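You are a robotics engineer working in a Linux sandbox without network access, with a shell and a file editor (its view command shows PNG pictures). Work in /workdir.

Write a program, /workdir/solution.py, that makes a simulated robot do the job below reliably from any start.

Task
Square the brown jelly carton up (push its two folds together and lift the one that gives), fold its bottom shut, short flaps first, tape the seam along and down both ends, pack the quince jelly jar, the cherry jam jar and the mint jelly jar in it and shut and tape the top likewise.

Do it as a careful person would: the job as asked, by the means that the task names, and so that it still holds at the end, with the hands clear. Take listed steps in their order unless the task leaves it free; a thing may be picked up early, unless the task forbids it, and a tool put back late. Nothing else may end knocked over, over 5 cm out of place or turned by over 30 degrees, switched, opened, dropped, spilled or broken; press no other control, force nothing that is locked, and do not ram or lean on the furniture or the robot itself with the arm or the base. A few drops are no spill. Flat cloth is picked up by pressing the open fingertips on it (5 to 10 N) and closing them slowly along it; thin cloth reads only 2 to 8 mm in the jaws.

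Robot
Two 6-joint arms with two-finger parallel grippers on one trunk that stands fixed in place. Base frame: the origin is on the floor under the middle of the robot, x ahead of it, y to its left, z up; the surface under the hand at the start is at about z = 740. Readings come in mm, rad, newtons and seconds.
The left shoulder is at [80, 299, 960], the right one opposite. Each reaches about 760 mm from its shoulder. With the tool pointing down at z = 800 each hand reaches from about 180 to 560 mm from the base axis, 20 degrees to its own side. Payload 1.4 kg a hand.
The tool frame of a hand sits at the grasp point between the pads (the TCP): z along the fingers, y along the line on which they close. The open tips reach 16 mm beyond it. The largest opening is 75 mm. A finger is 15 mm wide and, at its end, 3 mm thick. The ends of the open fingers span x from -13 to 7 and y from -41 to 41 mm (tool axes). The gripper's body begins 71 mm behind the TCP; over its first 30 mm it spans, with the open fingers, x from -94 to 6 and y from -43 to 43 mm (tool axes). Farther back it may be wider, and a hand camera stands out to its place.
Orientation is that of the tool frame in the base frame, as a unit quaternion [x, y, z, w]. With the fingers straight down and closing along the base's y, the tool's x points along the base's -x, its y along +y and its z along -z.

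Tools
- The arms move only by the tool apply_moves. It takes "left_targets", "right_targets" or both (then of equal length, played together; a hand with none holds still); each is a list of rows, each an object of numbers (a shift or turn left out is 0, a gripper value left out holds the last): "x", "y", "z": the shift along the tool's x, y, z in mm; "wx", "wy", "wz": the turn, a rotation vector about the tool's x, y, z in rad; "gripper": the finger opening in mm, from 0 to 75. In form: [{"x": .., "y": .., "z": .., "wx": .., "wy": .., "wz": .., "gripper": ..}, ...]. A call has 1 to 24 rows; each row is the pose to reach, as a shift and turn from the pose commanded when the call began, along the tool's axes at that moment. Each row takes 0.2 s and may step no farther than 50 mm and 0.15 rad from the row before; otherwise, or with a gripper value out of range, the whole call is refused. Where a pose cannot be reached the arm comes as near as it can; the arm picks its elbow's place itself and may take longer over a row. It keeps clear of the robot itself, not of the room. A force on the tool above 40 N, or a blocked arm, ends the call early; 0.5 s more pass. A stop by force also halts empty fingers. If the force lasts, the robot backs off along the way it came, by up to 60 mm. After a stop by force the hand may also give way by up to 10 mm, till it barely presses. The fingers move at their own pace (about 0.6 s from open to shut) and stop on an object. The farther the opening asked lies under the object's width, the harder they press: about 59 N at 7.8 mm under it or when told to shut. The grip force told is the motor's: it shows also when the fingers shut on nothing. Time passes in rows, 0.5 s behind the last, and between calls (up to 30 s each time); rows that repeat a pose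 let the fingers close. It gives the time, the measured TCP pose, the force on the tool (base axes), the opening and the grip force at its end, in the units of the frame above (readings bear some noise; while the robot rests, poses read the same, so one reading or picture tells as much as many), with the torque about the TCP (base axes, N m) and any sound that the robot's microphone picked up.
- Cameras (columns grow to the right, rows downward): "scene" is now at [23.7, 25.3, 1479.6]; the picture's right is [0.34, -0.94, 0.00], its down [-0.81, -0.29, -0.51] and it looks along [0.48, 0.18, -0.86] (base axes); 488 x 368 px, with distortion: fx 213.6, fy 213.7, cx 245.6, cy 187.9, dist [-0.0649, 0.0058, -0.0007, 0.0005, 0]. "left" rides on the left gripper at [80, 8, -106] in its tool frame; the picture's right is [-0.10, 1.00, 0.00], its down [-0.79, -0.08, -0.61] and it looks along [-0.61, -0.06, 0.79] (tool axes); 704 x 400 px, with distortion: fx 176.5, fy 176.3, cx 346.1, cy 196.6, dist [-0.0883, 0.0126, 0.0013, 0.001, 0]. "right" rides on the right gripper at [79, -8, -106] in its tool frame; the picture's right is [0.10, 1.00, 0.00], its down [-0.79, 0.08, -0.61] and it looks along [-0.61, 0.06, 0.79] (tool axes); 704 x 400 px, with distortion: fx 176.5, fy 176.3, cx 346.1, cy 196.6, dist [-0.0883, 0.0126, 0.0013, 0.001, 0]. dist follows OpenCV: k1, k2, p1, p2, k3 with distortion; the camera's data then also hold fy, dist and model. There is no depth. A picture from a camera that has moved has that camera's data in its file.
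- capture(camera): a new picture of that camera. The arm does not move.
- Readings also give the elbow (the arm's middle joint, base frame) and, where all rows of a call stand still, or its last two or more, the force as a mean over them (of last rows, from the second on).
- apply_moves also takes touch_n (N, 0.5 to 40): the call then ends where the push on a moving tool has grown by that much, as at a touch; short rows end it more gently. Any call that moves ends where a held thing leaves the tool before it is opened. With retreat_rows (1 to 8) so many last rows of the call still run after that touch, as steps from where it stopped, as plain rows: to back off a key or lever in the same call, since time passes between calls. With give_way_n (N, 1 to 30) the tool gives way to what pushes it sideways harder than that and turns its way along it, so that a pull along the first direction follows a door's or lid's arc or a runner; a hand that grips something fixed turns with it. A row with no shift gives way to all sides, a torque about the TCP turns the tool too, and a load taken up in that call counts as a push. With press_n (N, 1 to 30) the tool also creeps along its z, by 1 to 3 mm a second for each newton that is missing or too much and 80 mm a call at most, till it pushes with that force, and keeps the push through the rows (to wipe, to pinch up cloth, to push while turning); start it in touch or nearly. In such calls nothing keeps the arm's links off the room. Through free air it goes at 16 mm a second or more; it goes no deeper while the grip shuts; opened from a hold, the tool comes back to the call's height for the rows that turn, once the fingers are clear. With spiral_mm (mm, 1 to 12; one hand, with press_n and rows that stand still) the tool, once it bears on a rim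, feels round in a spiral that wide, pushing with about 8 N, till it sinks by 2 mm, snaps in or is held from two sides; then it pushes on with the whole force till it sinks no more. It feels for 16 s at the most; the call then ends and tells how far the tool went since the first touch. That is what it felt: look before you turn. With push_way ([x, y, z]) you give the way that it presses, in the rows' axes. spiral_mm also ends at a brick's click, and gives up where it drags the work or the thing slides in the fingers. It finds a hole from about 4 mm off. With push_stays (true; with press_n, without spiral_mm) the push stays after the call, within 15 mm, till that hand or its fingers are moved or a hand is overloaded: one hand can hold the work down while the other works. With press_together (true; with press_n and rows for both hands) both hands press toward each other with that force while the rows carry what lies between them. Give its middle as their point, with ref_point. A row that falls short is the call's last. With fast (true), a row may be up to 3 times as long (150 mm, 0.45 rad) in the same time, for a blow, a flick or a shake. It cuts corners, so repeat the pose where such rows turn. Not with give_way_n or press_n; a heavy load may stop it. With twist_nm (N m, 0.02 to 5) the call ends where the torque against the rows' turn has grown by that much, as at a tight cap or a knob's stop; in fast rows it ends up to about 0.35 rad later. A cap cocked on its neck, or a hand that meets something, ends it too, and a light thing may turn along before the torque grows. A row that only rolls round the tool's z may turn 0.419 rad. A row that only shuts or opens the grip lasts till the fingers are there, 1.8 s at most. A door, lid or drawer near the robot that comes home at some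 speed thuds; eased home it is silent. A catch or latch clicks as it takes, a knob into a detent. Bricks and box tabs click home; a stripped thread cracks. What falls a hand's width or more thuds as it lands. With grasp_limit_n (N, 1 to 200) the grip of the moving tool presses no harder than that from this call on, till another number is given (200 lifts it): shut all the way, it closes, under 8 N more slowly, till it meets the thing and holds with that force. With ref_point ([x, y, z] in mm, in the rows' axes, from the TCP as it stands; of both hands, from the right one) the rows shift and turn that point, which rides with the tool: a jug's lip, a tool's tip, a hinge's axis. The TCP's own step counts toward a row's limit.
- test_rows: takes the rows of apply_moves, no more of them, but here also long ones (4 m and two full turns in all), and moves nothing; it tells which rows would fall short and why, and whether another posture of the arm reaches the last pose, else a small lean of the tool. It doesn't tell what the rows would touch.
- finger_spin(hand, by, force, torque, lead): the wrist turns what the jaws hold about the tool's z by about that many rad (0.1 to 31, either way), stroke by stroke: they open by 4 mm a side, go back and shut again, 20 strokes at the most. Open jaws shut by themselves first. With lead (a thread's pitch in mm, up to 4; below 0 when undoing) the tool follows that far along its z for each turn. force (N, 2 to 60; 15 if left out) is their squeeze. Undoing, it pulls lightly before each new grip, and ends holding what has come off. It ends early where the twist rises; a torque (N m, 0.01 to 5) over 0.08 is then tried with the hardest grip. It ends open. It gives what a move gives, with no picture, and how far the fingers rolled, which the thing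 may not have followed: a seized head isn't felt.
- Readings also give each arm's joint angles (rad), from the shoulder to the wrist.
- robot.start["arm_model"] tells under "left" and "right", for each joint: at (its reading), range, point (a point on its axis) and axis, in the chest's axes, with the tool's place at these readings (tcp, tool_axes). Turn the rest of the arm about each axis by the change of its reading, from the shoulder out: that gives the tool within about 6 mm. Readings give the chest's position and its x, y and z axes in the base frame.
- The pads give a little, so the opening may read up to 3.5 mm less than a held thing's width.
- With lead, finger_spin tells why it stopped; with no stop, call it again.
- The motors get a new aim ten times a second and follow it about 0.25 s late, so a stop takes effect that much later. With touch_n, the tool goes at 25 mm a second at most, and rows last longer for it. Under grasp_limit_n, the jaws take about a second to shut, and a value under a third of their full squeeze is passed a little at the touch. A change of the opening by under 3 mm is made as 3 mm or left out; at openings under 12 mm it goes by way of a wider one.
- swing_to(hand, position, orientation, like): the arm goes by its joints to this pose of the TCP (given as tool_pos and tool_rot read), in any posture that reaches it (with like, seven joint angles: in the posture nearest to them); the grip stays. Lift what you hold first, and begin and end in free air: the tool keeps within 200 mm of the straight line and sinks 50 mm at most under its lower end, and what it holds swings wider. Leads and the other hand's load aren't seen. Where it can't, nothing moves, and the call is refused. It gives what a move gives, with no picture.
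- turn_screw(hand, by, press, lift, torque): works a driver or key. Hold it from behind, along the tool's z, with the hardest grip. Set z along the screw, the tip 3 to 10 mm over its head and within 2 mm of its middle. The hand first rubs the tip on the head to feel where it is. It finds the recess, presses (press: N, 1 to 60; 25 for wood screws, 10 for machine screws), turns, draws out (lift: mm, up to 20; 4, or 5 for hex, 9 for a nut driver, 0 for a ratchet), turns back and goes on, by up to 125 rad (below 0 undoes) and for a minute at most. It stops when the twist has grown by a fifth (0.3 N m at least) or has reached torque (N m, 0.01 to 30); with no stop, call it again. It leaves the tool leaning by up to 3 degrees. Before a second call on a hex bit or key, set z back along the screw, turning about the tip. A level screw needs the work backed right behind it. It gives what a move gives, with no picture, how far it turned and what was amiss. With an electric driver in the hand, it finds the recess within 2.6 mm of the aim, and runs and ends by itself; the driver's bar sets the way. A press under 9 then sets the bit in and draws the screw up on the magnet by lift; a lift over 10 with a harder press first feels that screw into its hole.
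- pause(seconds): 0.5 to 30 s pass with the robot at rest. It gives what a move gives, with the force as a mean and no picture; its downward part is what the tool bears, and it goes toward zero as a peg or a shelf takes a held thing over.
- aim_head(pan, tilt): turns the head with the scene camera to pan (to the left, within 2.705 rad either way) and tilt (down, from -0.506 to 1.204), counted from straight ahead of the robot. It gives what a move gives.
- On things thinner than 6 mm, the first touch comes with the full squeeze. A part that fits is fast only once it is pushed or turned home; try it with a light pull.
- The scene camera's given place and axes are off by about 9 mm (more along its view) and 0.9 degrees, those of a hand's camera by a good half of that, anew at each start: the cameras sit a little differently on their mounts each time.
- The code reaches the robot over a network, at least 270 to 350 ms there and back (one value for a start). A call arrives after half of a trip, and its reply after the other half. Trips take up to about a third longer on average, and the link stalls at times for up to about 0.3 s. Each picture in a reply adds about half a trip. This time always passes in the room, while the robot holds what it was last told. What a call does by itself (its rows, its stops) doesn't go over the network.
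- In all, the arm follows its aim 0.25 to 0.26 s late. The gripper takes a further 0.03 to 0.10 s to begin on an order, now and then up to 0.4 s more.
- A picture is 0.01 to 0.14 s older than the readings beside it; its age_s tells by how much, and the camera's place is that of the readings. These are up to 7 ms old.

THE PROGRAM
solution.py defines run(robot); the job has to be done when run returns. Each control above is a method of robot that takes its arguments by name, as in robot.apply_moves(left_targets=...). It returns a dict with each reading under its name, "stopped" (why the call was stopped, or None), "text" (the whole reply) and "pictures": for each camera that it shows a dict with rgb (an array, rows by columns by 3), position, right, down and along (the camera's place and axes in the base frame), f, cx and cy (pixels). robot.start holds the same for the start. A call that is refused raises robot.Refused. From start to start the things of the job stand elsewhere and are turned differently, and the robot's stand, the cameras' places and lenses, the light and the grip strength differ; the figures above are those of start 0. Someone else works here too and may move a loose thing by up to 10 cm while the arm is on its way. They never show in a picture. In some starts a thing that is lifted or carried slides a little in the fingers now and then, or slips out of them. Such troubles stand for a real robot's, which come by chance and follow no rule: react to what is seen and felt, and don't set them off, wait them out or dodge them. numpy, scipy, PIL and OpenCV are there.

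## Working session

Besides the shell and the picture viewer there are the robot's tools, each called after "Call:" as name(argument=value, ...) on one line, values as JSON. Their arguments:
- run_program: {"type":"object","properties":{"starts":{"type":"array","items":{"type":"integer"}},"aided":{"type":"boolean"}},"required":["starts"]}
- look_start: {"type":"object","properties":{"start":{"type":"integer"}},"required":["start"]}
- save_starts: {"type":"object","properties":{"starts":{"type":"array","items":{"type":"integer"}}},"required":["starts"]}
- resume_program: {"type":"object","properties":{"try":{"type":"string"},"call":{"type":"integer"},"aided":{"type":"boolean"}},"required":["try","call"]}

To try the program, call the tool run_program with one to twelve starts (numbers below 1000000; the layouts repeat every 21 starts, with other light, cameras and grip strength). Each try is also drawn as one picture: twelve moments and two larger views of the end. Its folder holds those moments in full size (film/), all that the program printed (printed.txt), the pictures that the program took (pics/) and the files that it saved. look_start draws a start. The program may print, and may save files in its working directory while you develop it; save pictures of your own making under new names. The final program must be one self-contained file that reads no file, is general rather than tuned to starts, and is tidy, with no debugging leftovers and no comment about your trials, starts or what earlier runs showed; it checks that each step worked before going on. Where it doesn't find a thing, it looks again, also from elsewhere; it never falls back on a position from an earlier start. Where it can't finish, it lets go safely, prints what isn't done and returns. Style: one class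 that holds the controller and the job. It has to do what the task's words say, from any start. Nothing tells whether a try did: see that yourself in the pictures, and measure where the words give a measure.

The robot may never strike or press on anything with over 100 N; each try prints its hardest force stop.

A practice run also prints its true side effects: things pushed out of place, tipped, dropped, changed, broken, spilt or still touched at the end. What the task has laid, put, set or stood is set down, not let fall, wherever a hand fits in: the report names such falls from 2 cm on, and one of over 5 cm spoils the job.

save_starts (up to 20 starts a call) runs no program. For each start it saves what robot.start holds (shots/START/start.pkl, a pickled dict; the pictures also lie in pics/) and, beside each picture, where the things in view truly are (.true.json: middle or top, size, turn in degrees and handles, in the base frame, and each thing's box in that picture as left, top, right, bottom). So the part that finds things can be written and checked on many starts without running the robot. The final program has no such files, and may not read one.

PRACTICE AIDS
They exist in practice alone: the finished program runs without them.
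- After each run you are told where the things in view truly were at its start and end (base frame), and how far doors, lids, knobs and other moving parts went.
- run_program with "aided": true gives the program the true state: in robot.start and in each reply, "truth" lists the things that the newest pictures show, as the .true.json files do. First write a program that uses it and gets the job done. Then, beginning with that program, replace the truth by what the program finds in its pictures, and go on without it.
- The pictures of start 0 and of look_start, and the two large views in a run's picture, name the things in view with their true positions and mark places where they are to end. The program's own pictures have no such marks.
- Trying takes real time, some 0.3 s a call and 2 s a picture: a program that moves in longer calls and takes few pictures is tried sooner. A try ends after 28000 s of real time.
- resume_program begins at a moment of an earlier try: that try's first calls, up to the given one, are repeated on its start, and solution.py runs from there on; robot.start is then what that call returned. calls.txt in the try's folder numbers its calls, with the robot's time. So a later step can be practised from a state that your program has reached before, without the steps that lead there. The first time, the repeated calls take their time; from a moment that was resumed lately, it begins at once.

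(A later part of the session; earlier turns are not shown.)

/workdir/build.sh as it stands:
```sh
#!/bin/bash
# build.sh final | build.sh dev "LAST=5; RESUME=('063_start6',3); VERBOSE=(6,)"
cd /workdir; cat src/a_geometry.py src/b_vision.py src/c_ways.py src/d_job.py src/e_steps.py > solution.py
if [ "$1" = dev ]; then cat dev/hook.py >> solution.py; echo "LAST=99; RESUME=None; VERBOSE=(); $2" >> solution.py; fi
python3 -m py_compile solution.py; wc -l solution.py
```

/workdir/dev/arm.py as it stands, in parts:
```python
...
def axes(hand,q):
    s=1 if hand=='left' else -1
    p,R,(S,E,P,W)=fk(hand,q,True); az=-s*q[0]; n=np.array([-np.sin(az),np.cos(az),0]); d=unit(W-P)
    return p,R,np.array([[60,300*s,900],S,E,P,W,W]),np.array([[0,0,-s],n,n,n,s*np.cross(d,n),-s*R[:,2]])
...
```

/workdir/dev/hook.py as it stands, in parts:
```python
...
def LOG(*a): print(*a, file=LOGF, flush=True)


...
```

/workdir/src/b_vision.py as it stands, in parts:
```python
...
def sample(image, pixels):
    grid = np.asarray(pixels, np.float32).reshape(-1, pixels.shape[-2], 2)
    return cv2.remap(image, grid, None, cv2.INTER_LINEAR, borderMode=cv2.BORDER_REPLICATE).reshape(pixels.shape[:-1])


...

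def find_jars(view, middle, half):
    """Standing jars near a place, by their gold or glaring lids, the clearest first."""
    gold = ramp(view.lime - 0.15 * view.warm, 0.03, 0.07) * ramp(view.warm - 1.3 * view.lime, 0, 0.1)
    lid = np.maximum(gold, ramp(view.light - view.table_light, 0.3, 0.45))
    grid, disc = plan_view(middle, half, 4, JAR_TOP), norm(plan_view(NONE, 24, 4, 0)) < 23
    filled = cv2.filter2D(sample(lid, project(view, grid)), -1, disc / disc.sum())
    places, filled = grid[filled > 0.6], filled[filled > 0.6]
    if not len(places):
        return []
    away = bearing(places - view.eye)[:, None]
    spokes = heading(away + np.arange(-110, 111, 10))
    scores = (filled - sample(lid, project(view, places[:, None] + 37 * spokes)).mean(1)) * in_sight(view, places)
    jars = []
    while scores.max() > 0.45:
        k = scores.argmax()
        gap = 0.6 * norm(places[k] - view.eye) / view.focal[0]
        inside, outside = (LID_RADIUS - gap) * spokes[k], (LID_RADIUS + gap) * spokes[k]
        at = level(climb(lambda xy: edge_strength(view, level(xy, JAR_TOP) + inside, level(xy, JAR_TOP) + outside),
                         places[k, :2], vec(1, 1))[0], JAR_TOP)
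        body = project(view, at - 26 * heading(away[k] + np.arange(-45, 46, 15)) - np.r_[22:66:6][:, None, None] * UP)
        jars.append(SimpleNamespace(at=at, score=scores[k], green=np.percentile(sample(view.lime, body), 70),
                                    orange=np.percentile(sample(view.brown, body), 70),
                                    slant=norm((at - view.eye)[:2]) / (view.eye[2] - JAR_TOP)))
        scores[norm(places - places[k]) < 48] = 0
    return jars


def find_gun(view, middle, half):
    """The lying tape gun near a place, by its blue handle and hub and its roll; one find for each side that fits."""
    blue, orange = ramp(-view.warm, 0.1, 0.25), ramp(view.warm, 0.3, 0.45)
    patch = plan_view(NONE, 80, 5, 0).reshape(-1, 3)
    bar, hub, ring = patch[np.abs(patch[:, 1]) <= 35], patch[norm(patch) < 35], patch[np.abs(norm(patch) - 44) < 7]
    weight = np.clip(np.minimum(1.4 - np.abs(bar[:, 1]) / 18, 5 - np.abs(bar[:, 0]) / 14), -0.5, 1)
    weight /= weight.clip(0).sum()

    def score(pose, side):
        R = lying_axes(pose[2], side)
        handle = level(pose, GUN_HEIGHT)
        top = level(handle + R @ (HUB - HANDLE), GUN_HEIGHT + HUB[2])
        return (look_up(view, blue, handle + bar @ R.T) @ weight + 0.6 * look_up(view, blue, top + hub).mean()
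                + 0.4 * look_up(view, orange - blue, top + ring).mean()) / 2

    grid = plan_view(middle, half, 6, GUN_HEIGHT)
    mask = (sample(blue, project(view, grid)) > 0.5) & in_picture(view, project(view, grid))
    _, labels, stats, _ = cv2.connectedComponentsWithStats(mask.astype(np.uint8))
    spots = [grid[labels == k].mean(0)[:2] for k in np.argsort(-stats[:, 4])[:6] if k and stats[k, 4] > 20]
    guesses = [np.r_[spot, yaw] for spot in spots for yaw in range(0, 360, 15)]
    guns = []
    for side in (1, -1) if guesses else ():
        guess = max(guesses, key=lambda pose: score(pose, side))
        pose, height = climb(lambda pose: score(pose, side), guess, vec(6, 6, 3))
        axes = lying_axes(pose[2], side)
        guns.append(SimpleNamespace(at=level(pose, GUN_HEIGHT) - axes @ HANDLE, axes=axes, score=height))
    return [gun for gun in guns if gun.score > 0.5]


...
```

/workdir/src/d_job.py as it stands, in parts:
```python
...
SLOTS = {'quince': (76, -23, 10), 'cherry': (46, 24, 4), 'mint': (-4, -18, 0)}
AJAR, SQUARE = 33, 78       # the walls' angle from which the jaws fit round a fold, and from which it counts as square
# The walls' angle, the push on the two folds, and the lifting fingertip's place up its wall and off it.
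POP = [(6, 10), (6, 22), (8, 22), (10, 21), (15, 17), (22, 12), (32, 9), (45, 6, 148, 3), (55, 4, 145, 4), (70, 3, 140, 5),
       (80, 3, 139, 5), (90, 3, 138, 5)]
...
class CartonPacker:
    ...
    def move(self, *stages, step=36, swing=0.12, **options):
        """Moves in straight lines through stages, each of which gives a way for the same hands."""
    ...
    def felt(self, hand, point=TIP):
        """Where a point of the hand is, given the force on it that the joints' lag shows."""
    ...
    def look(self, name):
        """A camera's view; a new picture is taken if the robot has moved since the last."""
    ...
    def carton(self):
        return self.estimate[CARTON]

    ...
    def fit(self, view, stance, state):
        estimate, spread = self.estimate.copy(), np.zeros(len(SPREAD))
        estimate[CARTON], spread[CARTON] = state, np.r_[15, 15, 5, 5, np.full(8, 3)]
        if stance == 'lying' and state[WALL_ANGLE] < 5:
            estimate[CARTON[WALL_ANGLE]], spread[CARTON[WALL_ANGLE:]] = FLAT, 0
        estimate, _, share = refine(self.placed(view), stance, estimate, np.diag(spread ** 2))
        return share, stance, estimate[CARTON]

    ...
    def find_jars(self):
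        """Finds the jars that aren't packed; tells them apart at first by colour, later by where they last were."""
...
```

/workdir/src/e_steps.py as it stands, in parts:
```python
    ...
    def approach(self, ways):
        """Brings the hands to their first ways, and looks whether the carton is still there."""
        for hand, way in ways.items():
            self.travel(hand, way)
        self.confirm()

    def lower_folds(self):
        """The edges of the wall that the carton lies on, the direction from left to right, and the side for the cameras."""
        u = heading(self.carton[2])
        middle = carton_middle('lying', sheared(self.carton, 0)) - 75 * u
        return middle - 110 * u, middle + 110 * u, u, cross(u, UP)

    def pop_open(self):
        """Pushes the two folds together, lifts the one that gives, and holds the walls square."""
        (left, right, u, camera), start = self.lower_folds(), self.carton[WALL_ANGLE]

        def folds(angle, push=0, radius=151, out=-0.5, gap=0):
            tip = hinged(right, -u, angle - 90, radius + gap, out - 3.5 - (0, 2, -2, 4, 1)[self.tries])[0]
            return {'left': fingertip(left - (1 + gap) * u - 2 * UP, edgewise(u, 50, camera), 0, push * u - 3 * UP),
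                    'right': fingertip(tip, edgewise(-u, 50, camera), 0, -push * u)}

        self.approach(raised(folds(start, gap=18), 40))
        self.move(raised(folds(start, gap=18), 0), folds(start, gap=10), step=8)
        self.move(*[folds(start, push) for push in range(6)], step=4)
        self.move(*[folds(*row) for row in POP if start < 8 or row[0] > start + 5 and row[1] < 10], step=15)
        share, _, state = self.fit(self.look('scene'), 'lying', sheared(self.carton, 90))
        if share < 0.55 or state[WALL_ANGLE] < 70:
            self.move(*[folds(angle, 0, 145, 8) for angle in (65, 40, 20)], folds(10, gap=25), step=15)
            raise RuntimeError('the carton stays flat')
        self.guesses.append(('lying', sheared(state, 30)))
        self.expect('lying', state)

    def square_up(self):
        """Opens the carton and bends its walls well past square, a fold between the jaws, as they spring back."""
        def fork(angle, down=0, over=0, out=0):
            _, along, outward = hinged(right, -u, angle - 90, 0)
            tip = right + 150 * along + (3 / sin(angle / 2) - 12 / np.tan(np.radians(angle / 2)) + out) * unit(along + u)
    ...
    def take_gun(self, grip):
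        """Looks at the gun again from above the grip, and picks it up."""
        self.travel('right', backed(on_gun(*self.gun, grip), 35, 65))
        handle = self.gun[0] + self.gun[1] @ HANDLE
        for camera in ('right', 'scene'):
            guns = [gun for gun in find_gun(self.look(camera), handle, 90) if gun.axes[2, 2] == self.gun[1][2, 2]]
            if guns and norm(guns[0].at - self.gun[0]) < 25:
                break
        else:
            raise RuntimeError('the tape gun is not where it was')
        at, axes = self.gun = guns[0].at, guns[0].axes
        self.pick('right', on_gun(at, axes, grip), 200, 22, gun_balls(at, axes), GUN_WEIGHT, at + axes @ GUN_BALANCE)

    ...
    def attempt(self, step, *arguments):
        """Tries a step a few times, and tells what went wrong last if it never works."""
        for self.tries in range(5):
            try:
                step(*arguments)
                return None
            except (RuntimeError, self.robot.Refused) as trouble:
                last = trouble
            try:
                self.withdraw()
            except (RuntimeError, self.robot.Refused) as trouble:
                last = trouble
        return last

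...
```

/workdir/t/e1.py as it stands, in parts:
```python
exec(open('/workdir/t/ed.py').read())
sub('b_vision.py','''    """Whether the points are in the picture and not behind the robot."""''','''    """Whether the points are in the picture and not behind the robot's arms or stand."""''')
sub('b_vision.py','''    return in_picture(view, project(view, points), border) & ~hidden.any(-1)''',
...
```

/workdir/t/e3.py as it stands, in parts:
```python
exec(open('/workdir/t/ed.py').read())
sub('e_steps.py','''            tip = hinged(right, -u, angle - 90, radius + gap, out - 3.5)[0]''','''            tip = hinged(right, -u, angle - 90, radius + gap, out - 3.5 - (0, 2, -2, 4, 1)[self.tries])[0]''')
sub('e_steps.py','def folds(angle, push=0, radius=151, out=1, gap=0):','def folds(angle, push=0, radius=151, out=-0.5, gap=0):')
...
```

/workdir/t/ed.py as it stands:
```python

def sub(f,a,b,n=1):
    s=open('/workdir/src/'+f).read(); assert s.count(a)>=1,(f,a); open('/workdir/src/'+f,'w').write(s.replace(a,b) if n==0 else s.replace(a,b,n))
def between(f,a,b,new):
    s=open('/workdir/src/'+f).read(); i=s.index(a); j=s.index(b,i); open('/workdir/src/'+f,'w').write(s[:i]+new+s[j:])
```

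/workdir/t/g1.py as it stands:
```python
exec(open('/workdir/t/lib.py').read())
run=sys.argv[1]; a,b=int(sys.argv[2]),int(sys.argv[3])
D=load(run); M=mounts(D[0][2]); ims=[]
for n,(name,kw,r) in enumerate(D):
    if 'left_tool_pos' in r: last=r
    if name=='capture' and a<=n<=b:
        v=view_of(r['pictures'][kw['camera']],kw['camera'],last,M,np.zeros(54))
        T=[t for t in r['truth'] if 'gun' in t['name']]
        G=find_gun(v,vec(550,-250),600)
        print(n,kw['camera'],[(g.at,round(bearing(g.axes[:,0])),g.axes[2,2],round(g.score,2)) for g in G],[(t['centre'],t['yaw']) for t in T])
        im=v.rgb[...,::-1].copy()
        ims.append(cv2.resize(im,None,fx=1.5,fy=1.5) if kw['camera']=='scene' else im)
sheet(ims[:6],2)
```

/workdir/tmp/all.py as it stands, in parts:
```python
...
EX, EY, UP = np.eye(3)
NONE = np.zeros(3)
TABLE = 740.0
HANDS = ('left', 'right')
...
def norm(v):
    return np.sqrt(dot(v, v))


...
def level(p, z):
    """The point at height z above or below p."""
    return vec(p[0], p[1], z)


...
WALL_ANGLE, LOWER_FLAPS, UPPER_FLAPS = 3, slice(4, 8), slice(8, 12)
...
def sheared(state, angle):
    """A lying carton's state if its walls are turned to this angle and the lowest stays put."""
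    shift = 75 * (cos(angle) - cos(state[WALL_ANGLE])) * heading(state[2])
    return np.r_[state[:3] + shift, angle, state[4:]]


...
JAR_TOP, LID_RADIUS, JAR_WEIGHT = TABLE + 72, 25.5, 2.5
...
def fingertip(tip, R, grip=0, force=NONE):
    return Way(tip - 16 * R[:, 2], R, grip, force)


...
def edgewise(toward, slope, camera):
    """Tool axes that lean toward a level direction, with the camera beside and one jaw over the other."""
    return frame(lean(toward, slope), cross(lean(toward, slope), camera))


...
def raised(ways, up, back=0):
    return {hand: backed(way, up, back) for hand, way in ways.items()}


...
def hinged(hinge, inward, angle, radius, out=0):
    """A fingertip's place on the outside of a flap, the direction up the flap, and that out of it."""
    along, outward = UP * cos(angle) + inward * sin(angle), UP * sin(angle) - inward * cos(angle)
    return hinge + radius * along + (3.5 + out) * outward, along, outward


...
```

```bash
cd /workdir; python3 t/g1.py 068_start4 490 502; cp tmp/m.png tmp/a.png;  python3 t/g1.py 068_start14 490 499; python3 - <<'E'
import cv2,numpy as np
a=cv2.imread('/workdir/tmp/a.png');b=cv2.imread('/workdir/tmp/m.png')
cv2.imwrite('/workdir/tmp/m.png',cv2.resize(np.vstack([a,b]),None,fx=.7,fy=.7,interpolation=cv2.INTER_AREA))
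E
grep -A48 '== 18' runs/068_start4/log.txt | cut -c1-190
```

```text
496 scene [] []
500 right [(array([ 596.9, -427.6,  769. ]), 48, np.float64(0.9999999999999999), np.float64(0.73)), (array([ 595.9, -427.6,  769. ]), 75, np.float64(-1.0), np.float64(0.63))] [([608.0, -431.0, 769.0], 46.0)]
501 scene [(array([ 599.8, -449.9,  769. ]), 47, np.float64(1.0), np.float64(0.79)), (array([ 598.2, -447.8,  769. ]), 68, np.float64(-1.0), np.float64(0.68))] [([608.0, -431.0, 769.0], 46.0)]
493 scene [] []
497 right [(array([ 496.8, -523.6,  769. ]), 33, np.float64(1.0), np.float64(0.81)), (array([ 493.4, -523.3,  769. ]), 57, np.float64(-1.0), np.float64(0.72))] [([501.0, -530.0, 769.0], 30.0)]
498 scene [(array([ 503.1, -527.8,  769. ]), 29, np.float64(0.9999999999999999), np.float64(0.94)), (array([ 501.2, -525.1,  769. ]), 51, np.float64(-1.0), np.float64(0.85))] [([501.0, -530.0, 769.0], 30.0)]
== 18 shut and tape the top call 464 t=972 cpu=36
  #464 jars  | quin[403  74 783] cher[411   5 782]t9 mint[463  22 779] blue[ 608 -431  769]y46
    #465 l [351. 105. 932.] lag [ 1. -0. -2.] true [447.   10.8 792.3] 147.1 open 87 tilt 0 fb=90 rb=89 rt=61 bb=90 lb=90 lt=95
    #466 r [326. -89. 903.] lag [ 1. -1. -1.] true [447.   10.8 792.3] 147.1 open 87 tilt 0 fb=90 rb=89 rt=61 bb=90 lb=90 lt=95
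    #468 l [396.  75. 853.] lag [-3.  2.  3.] true [447.   10.8 792.3] 147.1 open 87 tilt 0 fb=90 rb=89 rt=103 bb=90 lb=90 lt=95
    #469 r [350. -54. 903.] lag [-3. -1. -1.] true [447.   10.8 792.3] 147.1 open 87 tilt 0 fb=90 rb=89 rt=103 bb=90 lb=90 lt=95
    #470 r [354. -48. 903.] lag [-2. -1.  0.] l [396.  75. 853.] lag [-3.  2.  2.] true [447.   10.8 792.3] 147.1 open 87 tilt 0 fb=90 rb=89 rt=103 bb=90 lb=90 lt=95
    #471 r [358. -41. 904.] lag [-1. -0.  1.] l [396.  75. 853.] lag [-3.  2.  3.] true [447.   10.8 792.3] 147.0 open 87 tilt 0 fb=90 ft=7 rb=89 rt=103 bb=90 lb=90 lt=95
    #472 r [363. -35. 903.] lag [-2. -1. -1.] l [396.  75. 853.] lag [-5.  3.  1.] true [447.   10.8 792.3] 147.0 open 87 tilt 0 fb=90 ft=14 rb=89 rt=103 bb=90 lb=90 lt=95
    #473 r [368. -27. 900.] lag [-0. -2. -3.] l [396.  75. 853.] lag [-3.  2.  2.] true [447.   10.8 792.3] 147.0 open 87 tilt 0 fb=90 ft=24 rb=89 rt=103 bb=90 lb=90 lt=95
    #474 r [374. -18. 896.] lag [-2. -3. -3.] l [396.  75. 853.] lag [-4.  2.  2.] true [447.   10.8 792.3] 147.0 open 87 tilt 0 fb=90 ft=36 rb=89 rt=103 bb=90 lb=90 lt=95
    #475 r [379. -11. 889.] lag [-2. -3. -4.] l [396.  75. 853.] lag [-4.  4.  1.] true [447.   10.8 792.3] 147.0 open 87 tilt 0 fb=90 ft=51 rb=89 rt=103 bb=90 lb=90 lt=95
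    #476 r [383.  -4. 880.] lag [-2. -3. -3.] l [396.  75. 853.] lag [-3.  3.  2.] true [447.   10.8 792.3] 147.0 open 87 tilt 0 fb=90 ft=65 rb=89 rt=103 bb=90 lb=90 lt=95
    #477 r [386.   0. 870.] lag [-3. -2. -4.] l [396.  75. 853.] lag [-4.  3.  1.] true [447.   10.8 792.3] 147.0 open 87 tilt 0 fb=90 ft=82 rb=89 rt=103 bb=90 lb=90 lt=95
    #478 r [387.   3. 861.] lag [-2. -0. -1.] l [396.  75. 853.] lag [-4.  4.  1.] true [447.   10.8 792.3] 147.0 open 87 tilt 0 fb=90 ft=90 rb=89 rt=103 bb=90 lb=90 lt=95
    #479 r [388.   3. 856.] lag [1. 0. 5.] true [447.   10.8 792.3] 147.0 open 87 tilt 0 fb=90 ft=90 rb=89 rt=103 bb=90 lb=90 lt=95
    #480 l [484. 145. 903.] lag [1. 1. 1.] true [447.   10.8 792.3] 147.1 open 87 tilt 0 fb=90 ft=90 rb=89 rt=90 bb=90 lb=90 lt=95
    #481 r [390.   6. 865.] lag [-3. -1. -3.] true [447.   10.8 792.3] 147.1 open 87 tilt 0 fb=90 ft=90 rb=89 rt=90 bb=90 lb=90 lt=95
    #482 l [460. 111. 903.] lag [ 0.  1. -1.] true [447.   10.8 792.3] 147.1 open 87 tilt 0 fb=90 ft=90 rb=89 rt=90 bb=90 lb=90 lt=95
    #483 l [456. 104. 903.] lag [ 0.  2. -2.] r [390.   6. 865.] lag [-3. -1. -3.] true [447.   10.8 792.3] 147.1 open 87 tilt 0 fb=90 ft=90 rb=89 rt=90 bb=90 lb=90 lt=95
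    #484 l [452.  97. 904.] lag [-1.  2. -1.] r [390.   6. 865.] lag [-3. -1. -3.] true [447.   10.8 792.3] 147.1 open 87 tilt 0 fb=90 ft=90 rb=89 rt=90 bb=90 bt=9 lb=90 lt=95
    #485 l [447.  91. 903.] lag [ 0.  4. -0.] r [390.   6. 865.] lag [-2. -1. -3.] true [447.   10.8 792.3] 147.1 open 87 tilt 0 fb=90 ft=90 rb=89 rt=90 bb=90 bt=14 lb=90 lt=95
    #486 l [442.  83. 900.] lag [-1.  2. -2.] r [390.   6. 865.] lag [-1. -2. -3.] true [447.   10.8 792.3] 147.1 open 87 tilt 0 fb=90 ft=90 rb=89 rt=90 bb=90 bt=30 lb=90 lt=95
    #487 l [437.  74. 896.] lag [-0.  1. -3.] r [390.   6. 865.] lag [-2. -1. -2.] true [447.   10.8 792.3] 147.1 open 87 tilt 0 fb=90 ft=90 rb=89 rt=90 bb=90 bt=45 lb=90 lt=95
    #488 l [432.  67. 889.] lag [-13.  -8.  -4.] r [390.   6. 865.] lag [-3. -1. -3.] true [447.   10.8 792.3] 147.1 open 87 tilt 0 fb=90 ft=90 rb=89 rt=90 bb=90 bt=67 lb=90 lt=95
    #489 l [428.  61. 880.] lag [-20.  -4. -12.] r [389.   4. 863.] lag [-1. -3. -2.] true [447.   10.8 792.3] 147.1 open 87 tilt 0 fb=90 ft=90 rb=89 rt=90 bb=90 bt=84 lb=90 lt=95
    #490 l [426.  56. 870.] lag [-1.  4. -4.] r [389.   3. 861.] lag [ 0.  0. -0.] true [447.   10.8 792.3] 147.1 open 87 tilt 0 fb=90 ft=90 rb=89 rt=90 bb=90 bt=84 lb=90 lt=95
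    #491 l [424.  54. 861.] lag [5. 2. 4.] r [389.   3. 861.] lag [-0.  0. -1.] true [447.   10.8 792.3] 147.1 open 87 tilt 0 fb=90 ft=90 rb=89 rt=90 bb=90 bt=87 lb=90 lt=95
    #492 l [424.  53. 856.] lag [ 4. -1.  7.] true [447.   10.8 792.3] 147.1 open 87 tilt 0 fb=90 ft=90 rb=89 rt=90 bb=90 bt=90 lb=90 lt=95
    #493 l [403.  41. 864.] lag [22. 23. -0.] true [447.   10.8 792.3] 147.1 open 87 tilt 0 fb=90 ft=90 rb=89 rt=90 bb=90 bt=90 lb=90 lt=95
    #494 r [ 307. -106.  961.] lag [2. 1. 1.] true [446.5  10.3 792.3] 147.5 open 87 tilt 0 fb=90 ft=55 rb=89 rt=89 bb=90 bt=90 lb=90 lt=95
    #495 l [405.  36. 868.] lag [13. 18. -0.] true [446.2  10.3 792.4] 147.4 open 87 tilt 0 fb=90 ft=49 rb=89 rt=89 bb=90 bt=86 lb=90 lt=95
  flaps [48. 80.] true [446.2  10.2 792.4] 147.4 open 87 tilt 0 fb=90 ft=49 rb=89 rt=89 bb=90 bt=86 lb=90 lt=95
    #498 r [ 561. -500.  860.] lag [ 1. -0.  4.] true [445.9   9.9 792.5] 147.3 open 87 tilt 0 fb=90 ft=49 rb=89 rt=89 bb=90 bt=86 lb=90 lt=95
TROUBLE #501 the tape gun is not where it was ['seal:1725', 'take_gun:1675']
    #502 l [405.  36. 868.] lag [12. 13.  4.] r [ 561. -500.  860.] lag [ 0. -0.  4.] true [444.4   4.1 792.4] 146.6 open 87 tilt 0 fb=90 ft=47 rb=89 rt=89 bb=90 bt=73 lb=90 lt=95
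    #503 l [ 280.  430. 1000.] lag [-0. -3. -3.] true [435.1 111.1 792.3] 126.9 open 87 tilt 0 fb=90 ft=47 rb=89 rt=88 bb=90 bt=40
    #504 r [ 280. -430. 1000.] lag [ 3.  0. -1.] true [435.1 111.1 792.3] 126.9 open 87 tilt 0 fb=90 ft=47 rb=89 rt=88 bb=90 bt=40
  #505 measure scene 0.75 upright [439.  105.7 125.6  86.6] | true [435.1 111.1 792.3] 126.9 open 87 tilt 0 fb=90 ft=47 rb=89 rt=88 bb=90 bt=40
    #506 l [385. 233. 932.] lag [1. 1. 2.] true [435.5 110.9 792.3] 127.0 open 87 tilt 0 fb=90 ft=47 rb=89 rt=88 bb=90 bt=40 lb=90 lt=95
    #507 r [298.  57. 903.] lag [-1. -1.  1.] true [435.5 110.9 792.3] 127.0 open 87 tilt 0 fb=90 ft=47 rb=89 rt=88 bb=90 bt=40 lb=90 lt=95
    #509 l [416. 189. 853.] lag [-3.  7. 11.] true [435.5 110.9 792.3] 127.0 open 87 tilt 0 fb=90 ft=47 rb=89 rt=90 bb=90 bt=90 lb=90 lt=95
    #510 r [332.  82. 903.] lag [-2. -0.  1.] true [435.5 110.9 792.3] 127.0 open 87 tilt 0 fb=90 ft=47 rb=89 rt=90 bb=90 bt=90 lb=90 lt=95
    #511 r [338.  86. 903.] lag [-2. -1.  1.] l [416. 189. 853.] lag [-3.  7. 11.] true [435.5 110.9 792.3] 127.0 open 87 tilt 0 fb=90 ft=47 rb=89 rt=90 bb=90 bt=90 lb=90 lt=95
    #512 r [345.  91. 904.] lag [10.  0. 11.] l [416. 189. 853.] lag [-4.  7. 10.] true [435.5 110.9 792.3] 127.0 open 87 tilt 0 fb=90 ft=47 rb=89 rt=90 bb=90 bt=90 lb=90 lt=95
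    #513 r [351.  95. 903.] lag [10. -6. -3.] l [416. 189. 853.] lag [-5.  7.  9.] true [435.5 110.9 792.3] 127.0 open 87 tilt 0 fb=90 ft=47 rb=89 rt=90 bb=90 bt=90 lb=90 lt=95
    #514 r [359. 101. 900.] lag [ 9. -8. -7.] l [416. 189. 853.] lag [-5.  7.  9.] true [435.5 110.9 792.3] 127.0 open 87 tilt 0 fb=90 ft=47 rb=89 rt=90 bb=90 bt=90 lb=90 lt=95
    #515 r [367. 107. 896.] lag [ 7. -8. -8.] l [416. 189. 853.] lag [-4.  7. 10.] true [435.5 110.9 792.3] 127.0 open 87 tilt 0 fb=90 ft=49 rb=89 rt=90 bb=90 bt=90 lb=90 lt=95
    #516 r [374. 113. 889.] lag [ 6. -9. -8.] l [416. 189. 853.] lag [-4.  8.  8.] true [435.5 110.9 792.3] 127.0 open 87 tilt 0 fb=90 ft=61 rb=89 rt=90 bb=90 bt=90 lb=90 lt=95
```

View /workdir/tmp/m.png

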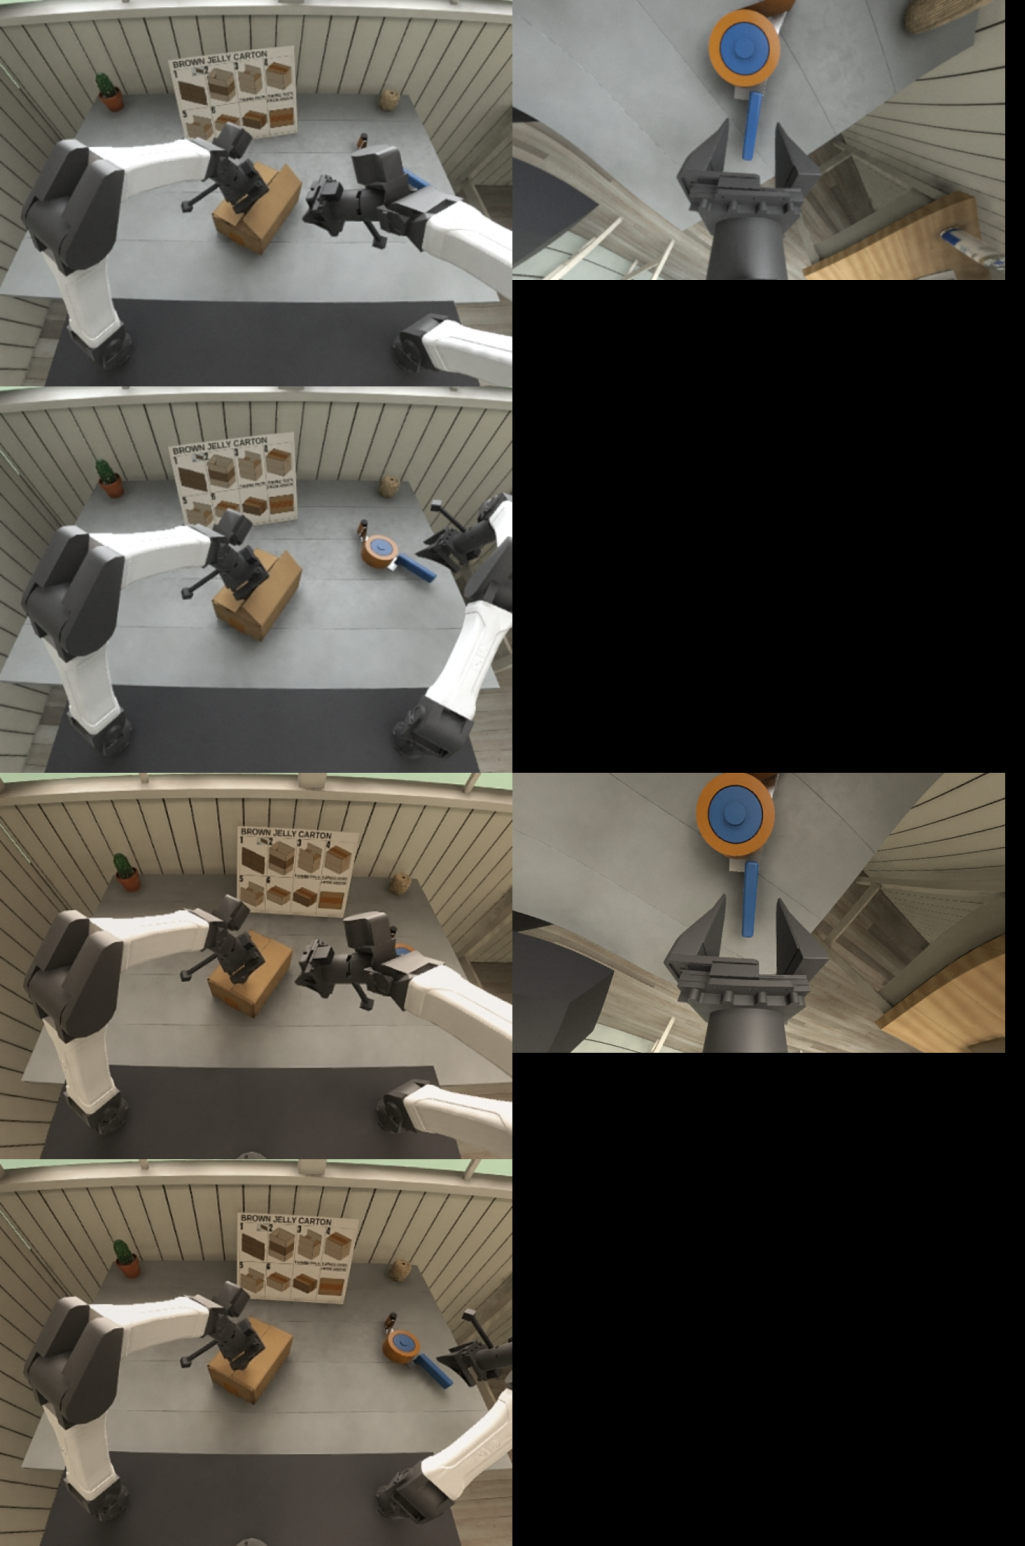

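```bash
cd /workdir; for s in 3 9; do echo "--- $s"; grep -v '^    #' runs/068_start$s/log.txt | sed -n '/== 2/,$p' | cut -c1-200 | head -30; done; echo; sed -n '/== 7/,$p' runs/068_start7/log.txt | cut -c1-170 | head -50
```

```text
--- 3
== 2 find the jars and the tape gun call 56 t=104 cpu=6
  #61 jars quin[ 330.2 -124. ] cher[556.6  51.6] mint[ 431.  -474.6] | quin[ 329 -117  776] cher[556  61 776] mint[ 435 -468  776] blue[ 539 -606  769]y10
  #65 gun [ 528. -612.  769.] 39 -1 | blue[ 539 -606  769]y10
  site [0. 0. 0.]
== 3 find a place for the tape gun call 66 t=122 cpu=8
== 4 make room call 66 t=122 cpu=9
  #66 measure scene 0.95 lying [ 511.7 -214.2  -83.     2. ] | true [ 514.6 -205.7  747.1] -82.6 open 2 tilt 1 
  #74 gun [ 529. -625.  769.] 43 -1 | blue[ 539 -606  769]y10
  #77 pick right [ 325.8 -125.6  785. ] z [0.0, 0.0, -1.0] | quin[ 329 -117  776] cher[556  61 776] mint[ 435 -468  776]
    width 53.1
  #83 release right [ 340. -520.  785.] width 53.1
  #91 pick right [556.   52.4 792. ] z [0.47, 0.33, -0.82] | quin[ 346 -514  776] cher[556  61 776] mint[ 435 -468  776]
    width 53.1
  #98 release right [ 260. -580.  792.] width 53.1
  #111 measure scene 0.96 lying [433.4 -52.3 -81.6   2. ] | true [434.1 -43.7 746.5] -81.3 open 2 tilt 1 
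  #111 jars quin[ 342.  -520.2] cher[ 256.6 -573.5] mint[ 431.5 -474.8] | quin[ 346 -514  776] cher[ 263 -571  776] mint[ 435 -468  776] blue[ 539 -606  769]y10
  #124 gun [ 535. -617.  769.] 36 -1 | blue[ 539 -606  769]y10
  #134 measure scene 0.97 lying [430.  -31.2 -92.2   2. ] | true [430.2 -22.4 748.2] -91.8 open 2 tilt 0 
  #136 gun [ 574. -627.  769.] 93 1 | blue[ 539 -606  769]y10
== 5 lay the tape gun ready call 136 t=259 cpu=17
TROUBLE #136 no hand reaches there ['<lambda>:1776', 'carry_gun:1688', 'best:1392']
TROUBLE #140 no hand reaches there ['<lambda>:1776', 'carry_gun:1688', 'best:1392']
TROUBLE #144 no hand reaches there ['<lambda>:1776', 'carry_gun:1688', 'best:1392']
TROUBLE #148 no hand reaches there ['<lambda>:1776', 'carry_gun:1688', 'best:1392']
  #152 gun [ 575. -634.  769.] 93 1 | blue[ 539 -606  769]y10
TROUBLE #152 no hand reaches there ['<lambda>:1776', 'carry_gun:1688', 'best:1392']
== END call 153 t=278
--- 9
== 2 find the jars and the tape gun call 59 t=114 cpu=6
  #64 jars quin[496.5  54.8] cher[ 298. -171.] mint[ 292.8 -543. ] | quin[501  48 776] cher[ 308 -180  776] mint[ 299 -549  776] blue[ 539 -706  769]y10
  #64 gun [ 462. -616.  769.] 115 -1 | blue[ 539 -706  769]y10
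  site [0. 0. 0.]
== 3 find a place for the tape gun call 64 t=117 cpu=7
== 4 make room call 64 t=117 cpu=7
  #64 measure scene 0.96 lying [ 502.6 -277.4 -126.8    2. ] | true [ 510.8 -286.8  747.7] -127.2 open 2 tilt 2 
  #64 jars quin[496.5  54.8] cher[ 298. -171.] mint[ 291.5 -538.9] | quin[501  48 776] cher[ 308 -180  776] mint[ 299 -549  776] blue[ 539 -706  769]y10
  #67 pick right [ 296.9 -174.   785. ] z [0.0, 0.0, -1.0] | quin[501  48 776] cher[ 308 -180  776] mint[ 299 -549  776]
    width 53.2
  #73 release right [ 240. -420.  785.] width 53.2
  #81 pick right [491.5  60.8 792. ] z [0.45, 0.36, -0.82] | quin[501  48 776] cher[ 249 -429  776] mint[ 299 -549  776]
    width 52.1
  #87 release right [240. 300. 792.] width 52.1
  #102 measure scene 0.96 lying [ 429.8  -33.2 -124.7    2. ] | true [436.5 -40.7 748.2] -125.0 open 2 tilt 2 
  #102 jars quin[243.5 291.9] cher[ 242.  -419.6] mint[ 291.5 -538.6] | quin[250 285 776] cher[ 249 -429  776] mint[ 299 -549  776] blue[ 539 -706  769]y10
  #104 gun [ 460. -621.  769.] 116 -1 | blue[ 539 -706  769]y10
  #114 measure scene 0.97 lying [415.3 -18.3 -88.6   2. ] | true [422.1 -26.2 748. ] -88.9 open 2 tilt 1 
  #116 gun [ 569. -703.  769.] 92 1 | blue[ 539 -706  769]y10
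== 5 lay the tape gun ready call 116 t=220 cpu=13
TROUBLE #116 no hand reaches there ['<lambda>:1776', 'carry_gun:1688', 'best:1392']
  #122 gun [ 537. -699.  769.] 11 1 | blue[ 539 -706  769]y10
TROUBLE #122 no hand reaches there ['<lambda>:1776', 'carry_gun:1688', 'best:1392']
  #126 gun [ 474. -611.  769.] 113 -1 | blue[ 539 -706  769]y10
TROUBLE #126 no hand reaches there ['<lambda>:1776', 'carry_gun:1688', 'best:1392']
  #132 gun [ 537. -699.  769.] 11 1 | blue[ 539 -706  769]y10
TROUBLE #132 no hand reaches there ['<lambda>:1776', 'carry_gun:1688', 'best:1392']
  #136 gun [ 569. -701.  769.] 92 1 | blue[ 539 -706  769]y10
TROUBLE #136 no hand reaches there ['<lambda>:1776', 'carry_gun:1688', 'best:1392']
== END call 137 t=244

== 7 square the carton up call 189 t=346 cpu=17
  #190 gun [ 458. -521.  769.] 29 1 | blue[ 455 -517  769]y30
    #191 l [443. 187. 792.] lag [0. 2. 2.] true [426.9 -24.5 746.7] -92.7 open 2 tilt 0 
    #192 r [ 421. -245.  800.] lag [ 0. -3.  0.] true [426.9 -24.5 746.7] -92.7 open 2 tilt 0 
  fit 0.98 [432.1 -29.  -92.9   2. ]
    #194 l [443. 179. 752.] lag [-1.  8. -1.] r [ 422. -237.  760.] lag [-1. -1.  0.] true [426.9 -24.5 746.7] -92.7 open 2 tilt 0 
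    #195 l [442. 169. 752.] lag [ 0. -5. -1.] r [ 422. -227.  760.] lag [-5. 14.  7.] true [426.3 -27.9 746.7] -93.2 open 2 tilt 0 
    #197 l [442. 169. 752.] lag [ -8. -16.  -0.] r [430. -81. 892.] lag [-5.  8.  4.] true [423.2 -56.9 746.7] -91.0 open 2 tilt 0 
  fit 0.49 [432.3  -1.9 -92.1  79.3]
    #199 l [443. 194. 752.] lag [-4. -6. -0.] r [ 421. -249.  785.] lag [-1.  1.  2.] true [423.2 -56.9 746.7] -91.0 open 2 tilt 0 
TROUBLE #199 the carton stays flat ['square_up:1443', 'pop_open:1890', 'pop_open:1423']
    #200 l [443. 194. 752.] lag [-1. -1. -1.] r [ 421. -249.  785.] lag [-0.  1.  2.] true [423.2 -56.9 746.7] -91.0 open 2 tilt 0 
    #201 l [445. 232. 794.] lag [-2. -0. -2.] true [423.2 -56.9 746.7] -91.0 open 2 tilt 0 
    #202 l [ 280.  430. 1000.] lag [ 4.  1. -1.] true [423.2 -56.9 746.7] -91.0 open 2 tilt 0 
    #203 r [ 280. -430. 1000.] lag [ 3. -1. -1.] true [424.  -56.9 757.7] -91.5 open 2 tilt 7 
  #204 measure scene 0.98 lying [428.6 -61.6 -91.3   2. ] | true [424.  -56.9 757.7] -91.5 open 2 tilt 7 
    #205 l [427.  73. 815.] lag [-3.  1.  0.] true [423.2 -56.9 746.7] -91.0 open 2 tilt 0 
    #206 r [ 424. -197.  815.] lag [-1.  2.  0.] true [423.2 -56.9 746.7] -91.0 open 2 tilt 0 
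    #208 l [427.  73. 777.] lag [-1. -1.  3.] r [ 424. -197.  777.] lag [-0.  2.  1.] true [423.2 -56.9 746.7] -91.0 open 2 tilt 0 
    #209 l [427.  73. 765.] lag [ 0. -0.  2.] r [ 424. -197.  765.] lag [0. 1. 4.] true [423.2 -56.9 746.9] -91.0 open 2 tilt 1 
    #210 l [416. 113. 765.] lag [ 5. -7.  2.] r [ 418. -157.  765.] lag [ 2. -5.  4.] true [417.8 -24.9 746.7] -89.9 open 2 tilt 0 
    #211 l [416. 113. 815.] lag [-0. -1. -2.] r [ 418. -157.  815.] lag [ 1. -2. -2.] true [417.8 -24.9 746.7] -89.9 open 2 tilt 0 
    #212 l [ 280.  430. 1000.] lag [ 1. -0. -2.] true [417.8 -24.9 746.7] -89.9 open 2 tilt 0 
    #213 r [ 280. -430. 1000.] lag [-2. -1. -2.] true [417.8 -24.4 746.3] -89.9 open 2 tilt 2 
  #214 measure scene 0.98 lying [423.1 -29.2 -90.3   2. ] | true [417.8 -24.4 746.3] -89.9 open 2 tilt 2 
    #215 l [424. 187. 792.] lag [0. 3. 2.] true [417.8 -24.9 746.7] -89.9 open 2 tilt 0 
    #216 r [ 422. -245.  802.] lag [-2. -1. -1.] true [417.8 -24.9 746.7] -89.9 open 2 tilt 0 
  fit 0.98 [423.2 -29.3 -90.2   2. ]
    #218 l [424. 179. 752.] lag [2. 8. 0.] r [ 422. -237.  762.] lag [-0. -2. -0.] true [417.8 -24.9 746.7] -89.9 open 2 tilt 0 
   !! #219 apply_moves stopped in row 7 (left hand): the force on the tool passed its limit at 40 N (the readings are from after the stop); the commanded pose is now the 
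TROUBLE #219 stopped in row 7 (left hand): the force on the tool passed its limit at 40 N (the readings are from after the stop); the commanded pose is now the measured o
    #220 l [427. 174. 756.] lag [-0.  0. -1.] r [ 419. -222.  762.] lag [ 0. -0.  0.] true [417.6 -20.9 746.7] -90.2 open 2 tilt 0 
    #221 l [427. 213. 798.] lag [-1. -1. -6.] true [417.6 -20.9 746.7] -90.2 open 2 tilt 0 
    #222 r [ 420. -261.  803.] lag [-2.  0. -2.] true [417.6 -20.9 746.7] -90.2 open 2 tilt 0 
    #223 l [ 280.  430. 1000.] lag [ 0.  0. -2.] true [417.6 -20.9 746.7] -90.2 open 2 tilt 0 
    #225 r [ 280. -430. 1000.] lag [5. 2. 0.] true [417.3 -20.5 746.3] -90.1 open 2 tilt 2 
  #227 measure scene 0.98 lying [422.8 -25.3 -90.4   2. ] | true [417.3 -20.5 746.3] -90.1 open 2 tilt 2 
    #228 l [424. 191. 792.] lag [1. 1. 3.] true [417.6 -20.9 746.7] -90.2 open 2 tilt 0 
    #229 r [ 421. -242.  798.] lag [ 2. -2.  0.] true [417.6 -20.9 746.7] -90.2 open 2 tilt 0 
  fit 0.97 [422.8 -25.3 -90.4   2. ]
    #231 l [424. 183. 752.] lag [-1.  8. -0.] r [ 421. -234.  758.] lag [-0. -1. -0.] true [417.6 -20.9 746.7] -90.2 open 2 tilt 0 
    #232 l [424. 173. 752.] lag [ 2.  3. -0.] r [ 422. -224.  758.] lag [-2.  7.  2.] true [417.9 -15.7 746.7] -90.4 open 2 tilt 0 
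    #234 l [424. 173. 752.] lag [ -4. -11.  -1.] r [422. -80. 892.] lag [-5.  9.  1.] true [414.9 -52.9 746.7] -87.8 open 2 tilt 0 
  fit 0.51 [421.    4.2 -88.9  80.4]
    #236 l [424. 198. 752.] lag [-2. -6. -0.] r [ 421. -246.  783.] lag [1. 0. 1.] true [414.9 -52.9 746.7] -87.8 open 2 tilt 0 
TROUBLE #236 the carton stays flat ['square_up:1443', 'pop_open:1890', 'pop_open:1423']
    #237 l [424. 198. 752.] lag [-2. -2. -0.] r [ 421. -246.  783.] lag [1. 0. 1.] true [414.9 -52.9 746.7] -87.8 open 2 tilt 0 
    #238 l [424. 236. 794.] lag [-2. -2. -2.] true [414.9 -52.9 746.7] -87.8 open 2 tilt 0 
    #239 l [ 280.  430. 1000.] lag [ 2.  1. -1.] true [414.9 -52.9 746.7] -87.8 open 2 tilt 0 
    #240 r [ 280. -430. 1000.] lag [ 3. -0. -2.] true [415.  -52.9 757.6] -87.9 open 2 tilt 7 
```

```bash
cd /workdir; cp -r src src_068; python3 - <<'E'
exec(open('t/ed.py').read())
# gun finder
sub('b_vision.py',"    return [gun for gun in guns if gun.score > 0.5]\n","    return [gun for gun in guns if gun.score > 0.58 and slant(view, gun.at) < 1.45]\n")
sub('b_vision.py',"def find_jars(view, middle, half):","def slant(view, point):\n    \"\"\"How far from straight down the camera looks at a point, as a tangent.\"\"\"\n    return norm((point - view.eye)[:2]) / (view.eye[2] - point[2])\n\n\ndef find_jars(view, middle, half):")
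sub('b_vision.py',"""                                    orange=np.percentile(sample(view.brown, body), 70),
                                    slant=norm((at - view.eye)[:2]) / (view.eye[2] - JAR_TOP)))""","""                                    orange=np.percentile(sample(view.brown, body), 70), slant=slant(view, at)))""")
sub('e_steps.py',"if gun.axes[2, 2] == self.gun[1][2, 2]]","if gun.axes[2, 2] * self.gun[1][2, 2] > 0]")
between('e_steps.py',"    def pop_open(self):","        share, _, state = self.fit(self.look('scene'), 'lying', sheared(self.carton, 90))",'''    def pop_open(self):
        """Pushes the two folds together, lifts the one that gives, and holds the walls square."""
        (left, right, u, camera), start = self.lower_folds(), self.carton[WALL_ANGLE]
        left, right, lift = left - 8 * u, right - 8 * u, dict.fromkeys(HANDS, 0)

        def folds(angle, push=0, radius=151, out=2, gap=0):
            tip = hinged(right, -u, angle - 90, radius + gap, out - 3.5)[0] + lift['right'] * UP
            return {'left': fingertip(level(left - 2 * u, TABLE + 2.3 + lift['left']), edgewise(u, 50, camera), 0, push * u - 3 * UP),
                    'right': fingertip(tip, edgewise(-u, 50, camera), 0, -push * u)}

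        touch = {hand: way._replace(p=level(way.p, TABLE + 12.6), force=-3 * UP) for hand, way in folds(start, gap=30).items()}
        self.approach(raised(touch, 45))
        self.move(raised(touch, 10), raised(touch, 0), touch, touch, step=7)
        lift = {hand: self.felt(hand)[2] - TABLE - 2.3 for hand in HANDS}
        NOTE('  touch', lift)
        lift['right'] += POP_HEIGHTS[self.tries]
        wanted = folds(start)['right'].p[2]
        for gap in (30, 22, 14, 7):
            self.move(folds(start, gap=gap))
            lift['right'] += 0.7 * (wanted - self.felt('right', NONE)[2]) * (gap < 30)
            NOTE('  height', wanted - self.felt('right', NONE)[2])
        self.move(*[folds(start, push) for push in range(6)], step=4)
        self.move(*[folds(*row) for row in POP if start < 8 or row[0] > start + 5 and row[1] < 10], step=15)
''')
E
cat >> dev/hook.py <<'E'


NOTE = LOG
E
sed -i 's/for self.tries in range(5):/for self.tries in range(TRIES):/' src/e_steps.py; sed -i 's/^AJAR, SQUARE = 33, 78 /TRIES = 5\nAJAR, SQUARE = 33, 78 /' src/d_job.py
grep -h '== 7' runs/068_start{4,5,7,14}/log.txt; sed -n '/== 7/,/== 8/p' runs/068_start4/log.txt | grep -E '#1[0-9][0-9] l .* r |#2[0-9][0-9] l .* r |TROUBLE|fit' | cut -c1-150 | head -30
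```

```text
== 7 square the carton up call 208 t=397 cpu=19
== 7 square the carton up call 208 t=406 cpu=19
== 7 square the carton up call 189 t=346 cpu=17
== 7 square the carton up call 226 t=438 cpu=22
  fit 0.98 [412.4 -16.5 -88.5   2. ]
    #213 l [407. 192. 752.] lag [-2.  8.  2.] r [ 418. -225.  760.] lag [-0. -1. -0.] true [414.4 -11.5 747. ] -87.8 open 2 tilt 0 
TROUBLE #214 stopped in row 8 (left hand): the force on the tool passed its limit at 40 N (the readings are from after the stop); the commanded pose i
    #215 l [410. 188. 758.] lag [-0. -1. -0.] r [ 416. -212.  759.] lag [-0.  0.  0.] true [409.2 -11.7 747.9] -88.1 open 2 tilt 1 
  fit 0.97 [407.2 -15.4 -88.8   2. ]
    #226 l [403. 193. 752.] lag [-2.  9.  2.] r [ 411. -223.  762.] lag [ 1. -2.  1.] true [409.1 -10.4 747. ] -88.1 open 2 tilt 0 
TROUBLE #227 stopped in row 8 (left hand): the force on the tool passed its limit at 40 N (the readings are from after the stop); the commanded pose i
    #228 l [405. 189. 758.] lag [ 0.  0. -0.] r [ 408. -207.  765.] lag [ 0. -0. -0.] true [409.1  -8.3 747. ] -88.0 open 2 tilt 0 
  fit 0.97 [407.1 -13.2 -88.8   2. ]
    #239 l [403. 195. 752.] lag [-1.  8.  2.] r [ 412. -221.  758.] lag [-1. -1. -0.] true [409.1  -8.4 747. ] -88.1 open 2 tilt 0 
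    #240 l [403. 185. 752.] lag [3. 7. 2.] r [ 411. -211.  758.] lag [-2.  7.  1.] true [408.7  -2.8 747.5] -88.2 open 2 tilt 1 
    #242 l [403. 185. 752.] lag [2. 1. 3.] r [408. -67. 892.] lag [-2.  8. 13.] true [407.4  67.3 819.9] -87.5 open 91 tilt 1 
  fit 0.82 [408.7  62.5 -88.7  89.4]
    #244 l [406. 189. 752.] lag [-1.  0. -1.] r [411. -54. 900.] lag [-4.  7. 16.] true [407.6  68.6 819.3] -87.4 open 92 tilt 0 
```

```bash
cd /workdir; ./build.sh dev "LAST=8; VERBOSE=(7,); RESUME=('068',7); TRIES=7; POP_HEIGHTS=(5,3.5,2,0.5,-1,-2.5,-4)"
```

```text
1978 solution.py
```

Call:
resume_program(try="068_start7", call=189, aided=true)

```text
start 7: the program ran to its end; ended at 630 s after 134 calls; force stops 0; side effects: none; picture: runs/069_start7/film.png
truly, at the start (base frame, mm): quince jelly jar middle [488.0, 300.0, 776.0], turned 70.0 degrees; brown jelly carton inside top [430.0, 1.0, 818.0], turned -58.0 degrees; cherry jam jar middle [666.0, 246.0, 776.0], turned 106.0 degrees; mint jelly jar middle [383.0, -269.0, 776.0], turned 15.0 degrees; brown jelly carton left bottom flap middle [378.0, 10.0, 748.0], turned to 0.0 degrees (shut 90.0, open 0.0); brown jelly carton front bottom flap middle [393.0, -22.0, 742.0], turned to 0.0 degrees (shut 90.0, open 0.0); brown jelly carton left wall middle [450.0, 55.0, 748.0], turned to 2.0 degrees (shut 90.0, open 0.0); brown jelly carton back bottom flap middle [472.0, -149.0, 751.0], turned to 0.0 degrees (shut 90.0, open 0.0); brown jelly carton left top flap middle [522.0, 99.0, 748.0], turned to 0.0 degrees (shut 90.0, open 0.0); brown jelly carton front top flap middle [544.0, 71.0, 742.0], turned to 0.0 degrees (shut 90.0, open 0.0); brown jelly carton back wall middle [547.0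, -103.0, 751.0], turned to 178.0 degrees (shut 90.0, open 0.0); brown jelly carton back top flap middle [623.0, -56.0, 751.0], turned to 0.0 degrees (shut 90.0, open 0.0)
truly, at the end (base frame, mm): quince jelly jar middle [330.0, 548.0, 776.0], turned 51.0 degrees; brown jelly carton inside top [369.0, 32.0, 818.0], turned -90.0 degrees; cherry jam jar middle [666.0, 246.0, 776.0], turned 106.0 degrees; mint jelly jar middle [240.0, -517.0, 776.0], turned -21.0 degrees; blue tape gun middle [455.0, -517.0, 769.0], turned 30.0 degrees; brown jelly carton left bottom flap middle [329.0, 147.0, 819.0], turned to 0.0 degrees (shut 90.0, open 0.0); brown jelly carton left wall middle [414.0, 147.0, 819.0], turned to 92.6 degrees (shut 90.0, open 0.0); brown jelly carton right bottom flap middle [329.0, -76.0, 818.0], turned to 0.0 degrees (shut 90.0, open 0.0); brown jelly carton left top flap middle [499.0, 147.0, 819.0], turned to 0.0 degrees (shut 90.0, open 0.0); brown jelly carton back bottom flap middle [325.0, 39.0, 895.0], turned to 0.0 degrees (shut 90.0, open 0.0); brown jelly carton right wall middle [414.0, -77.0, 819.0], turned to 92.6 degrees (shut 90.0, open 0.0); brown jelly carton back wall middle [414.0, 39.0, 895.0], turned to 87.4 degrees (shut 90.0, open 0.0); brown jelly carton right top flap middle [498.0, -77.0, 818.0], turned to 0.0 degrees (shut 90.0, open 0.0)
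truly, parts that move: brown jelly carton left bottom flap turns from 90 (shut) to 0 (open) degrees: 0 at the start, 0 to 0 on the way, 0 at the end; brown jelly carton front bottom flap turns from 90 (shut) to 0 (open) degrees: 0 at the start, 0 to 0.1 on the way, 0.1 at the end; brown jelly carton left wall turns from 90 (shut) to 0 (open) degrees: 2 at the start, 2 to 135 on the way, 92.6 at the end; brown jelly carton back bottom flap turns from 90 (shut) to 0 (open) degrees: 0 at the start, 0 to 0 on the way, 0 at the end; brown jelly carton left top flap turns from 90 (shut) to 0 (open) degrees: 0 at the start, 0 to 0 on the way, 0 at the end; brown jelly carton front top flap turns from 90 (shut) to 0 (open) degrees: 0 at the start, 0 to 0.1 on the way, 0 at the end; brown jelly carton back wall turns from 90 (shut) to 0 (open) degrees: 178 at the start, 45 to 178 on the way, 87.4 at the end; brown jelly carton back top flap turns from 90 (shut) to 0 (open) degrees: 0 at the start, 0 to 0 on the way, 0 at the end
```

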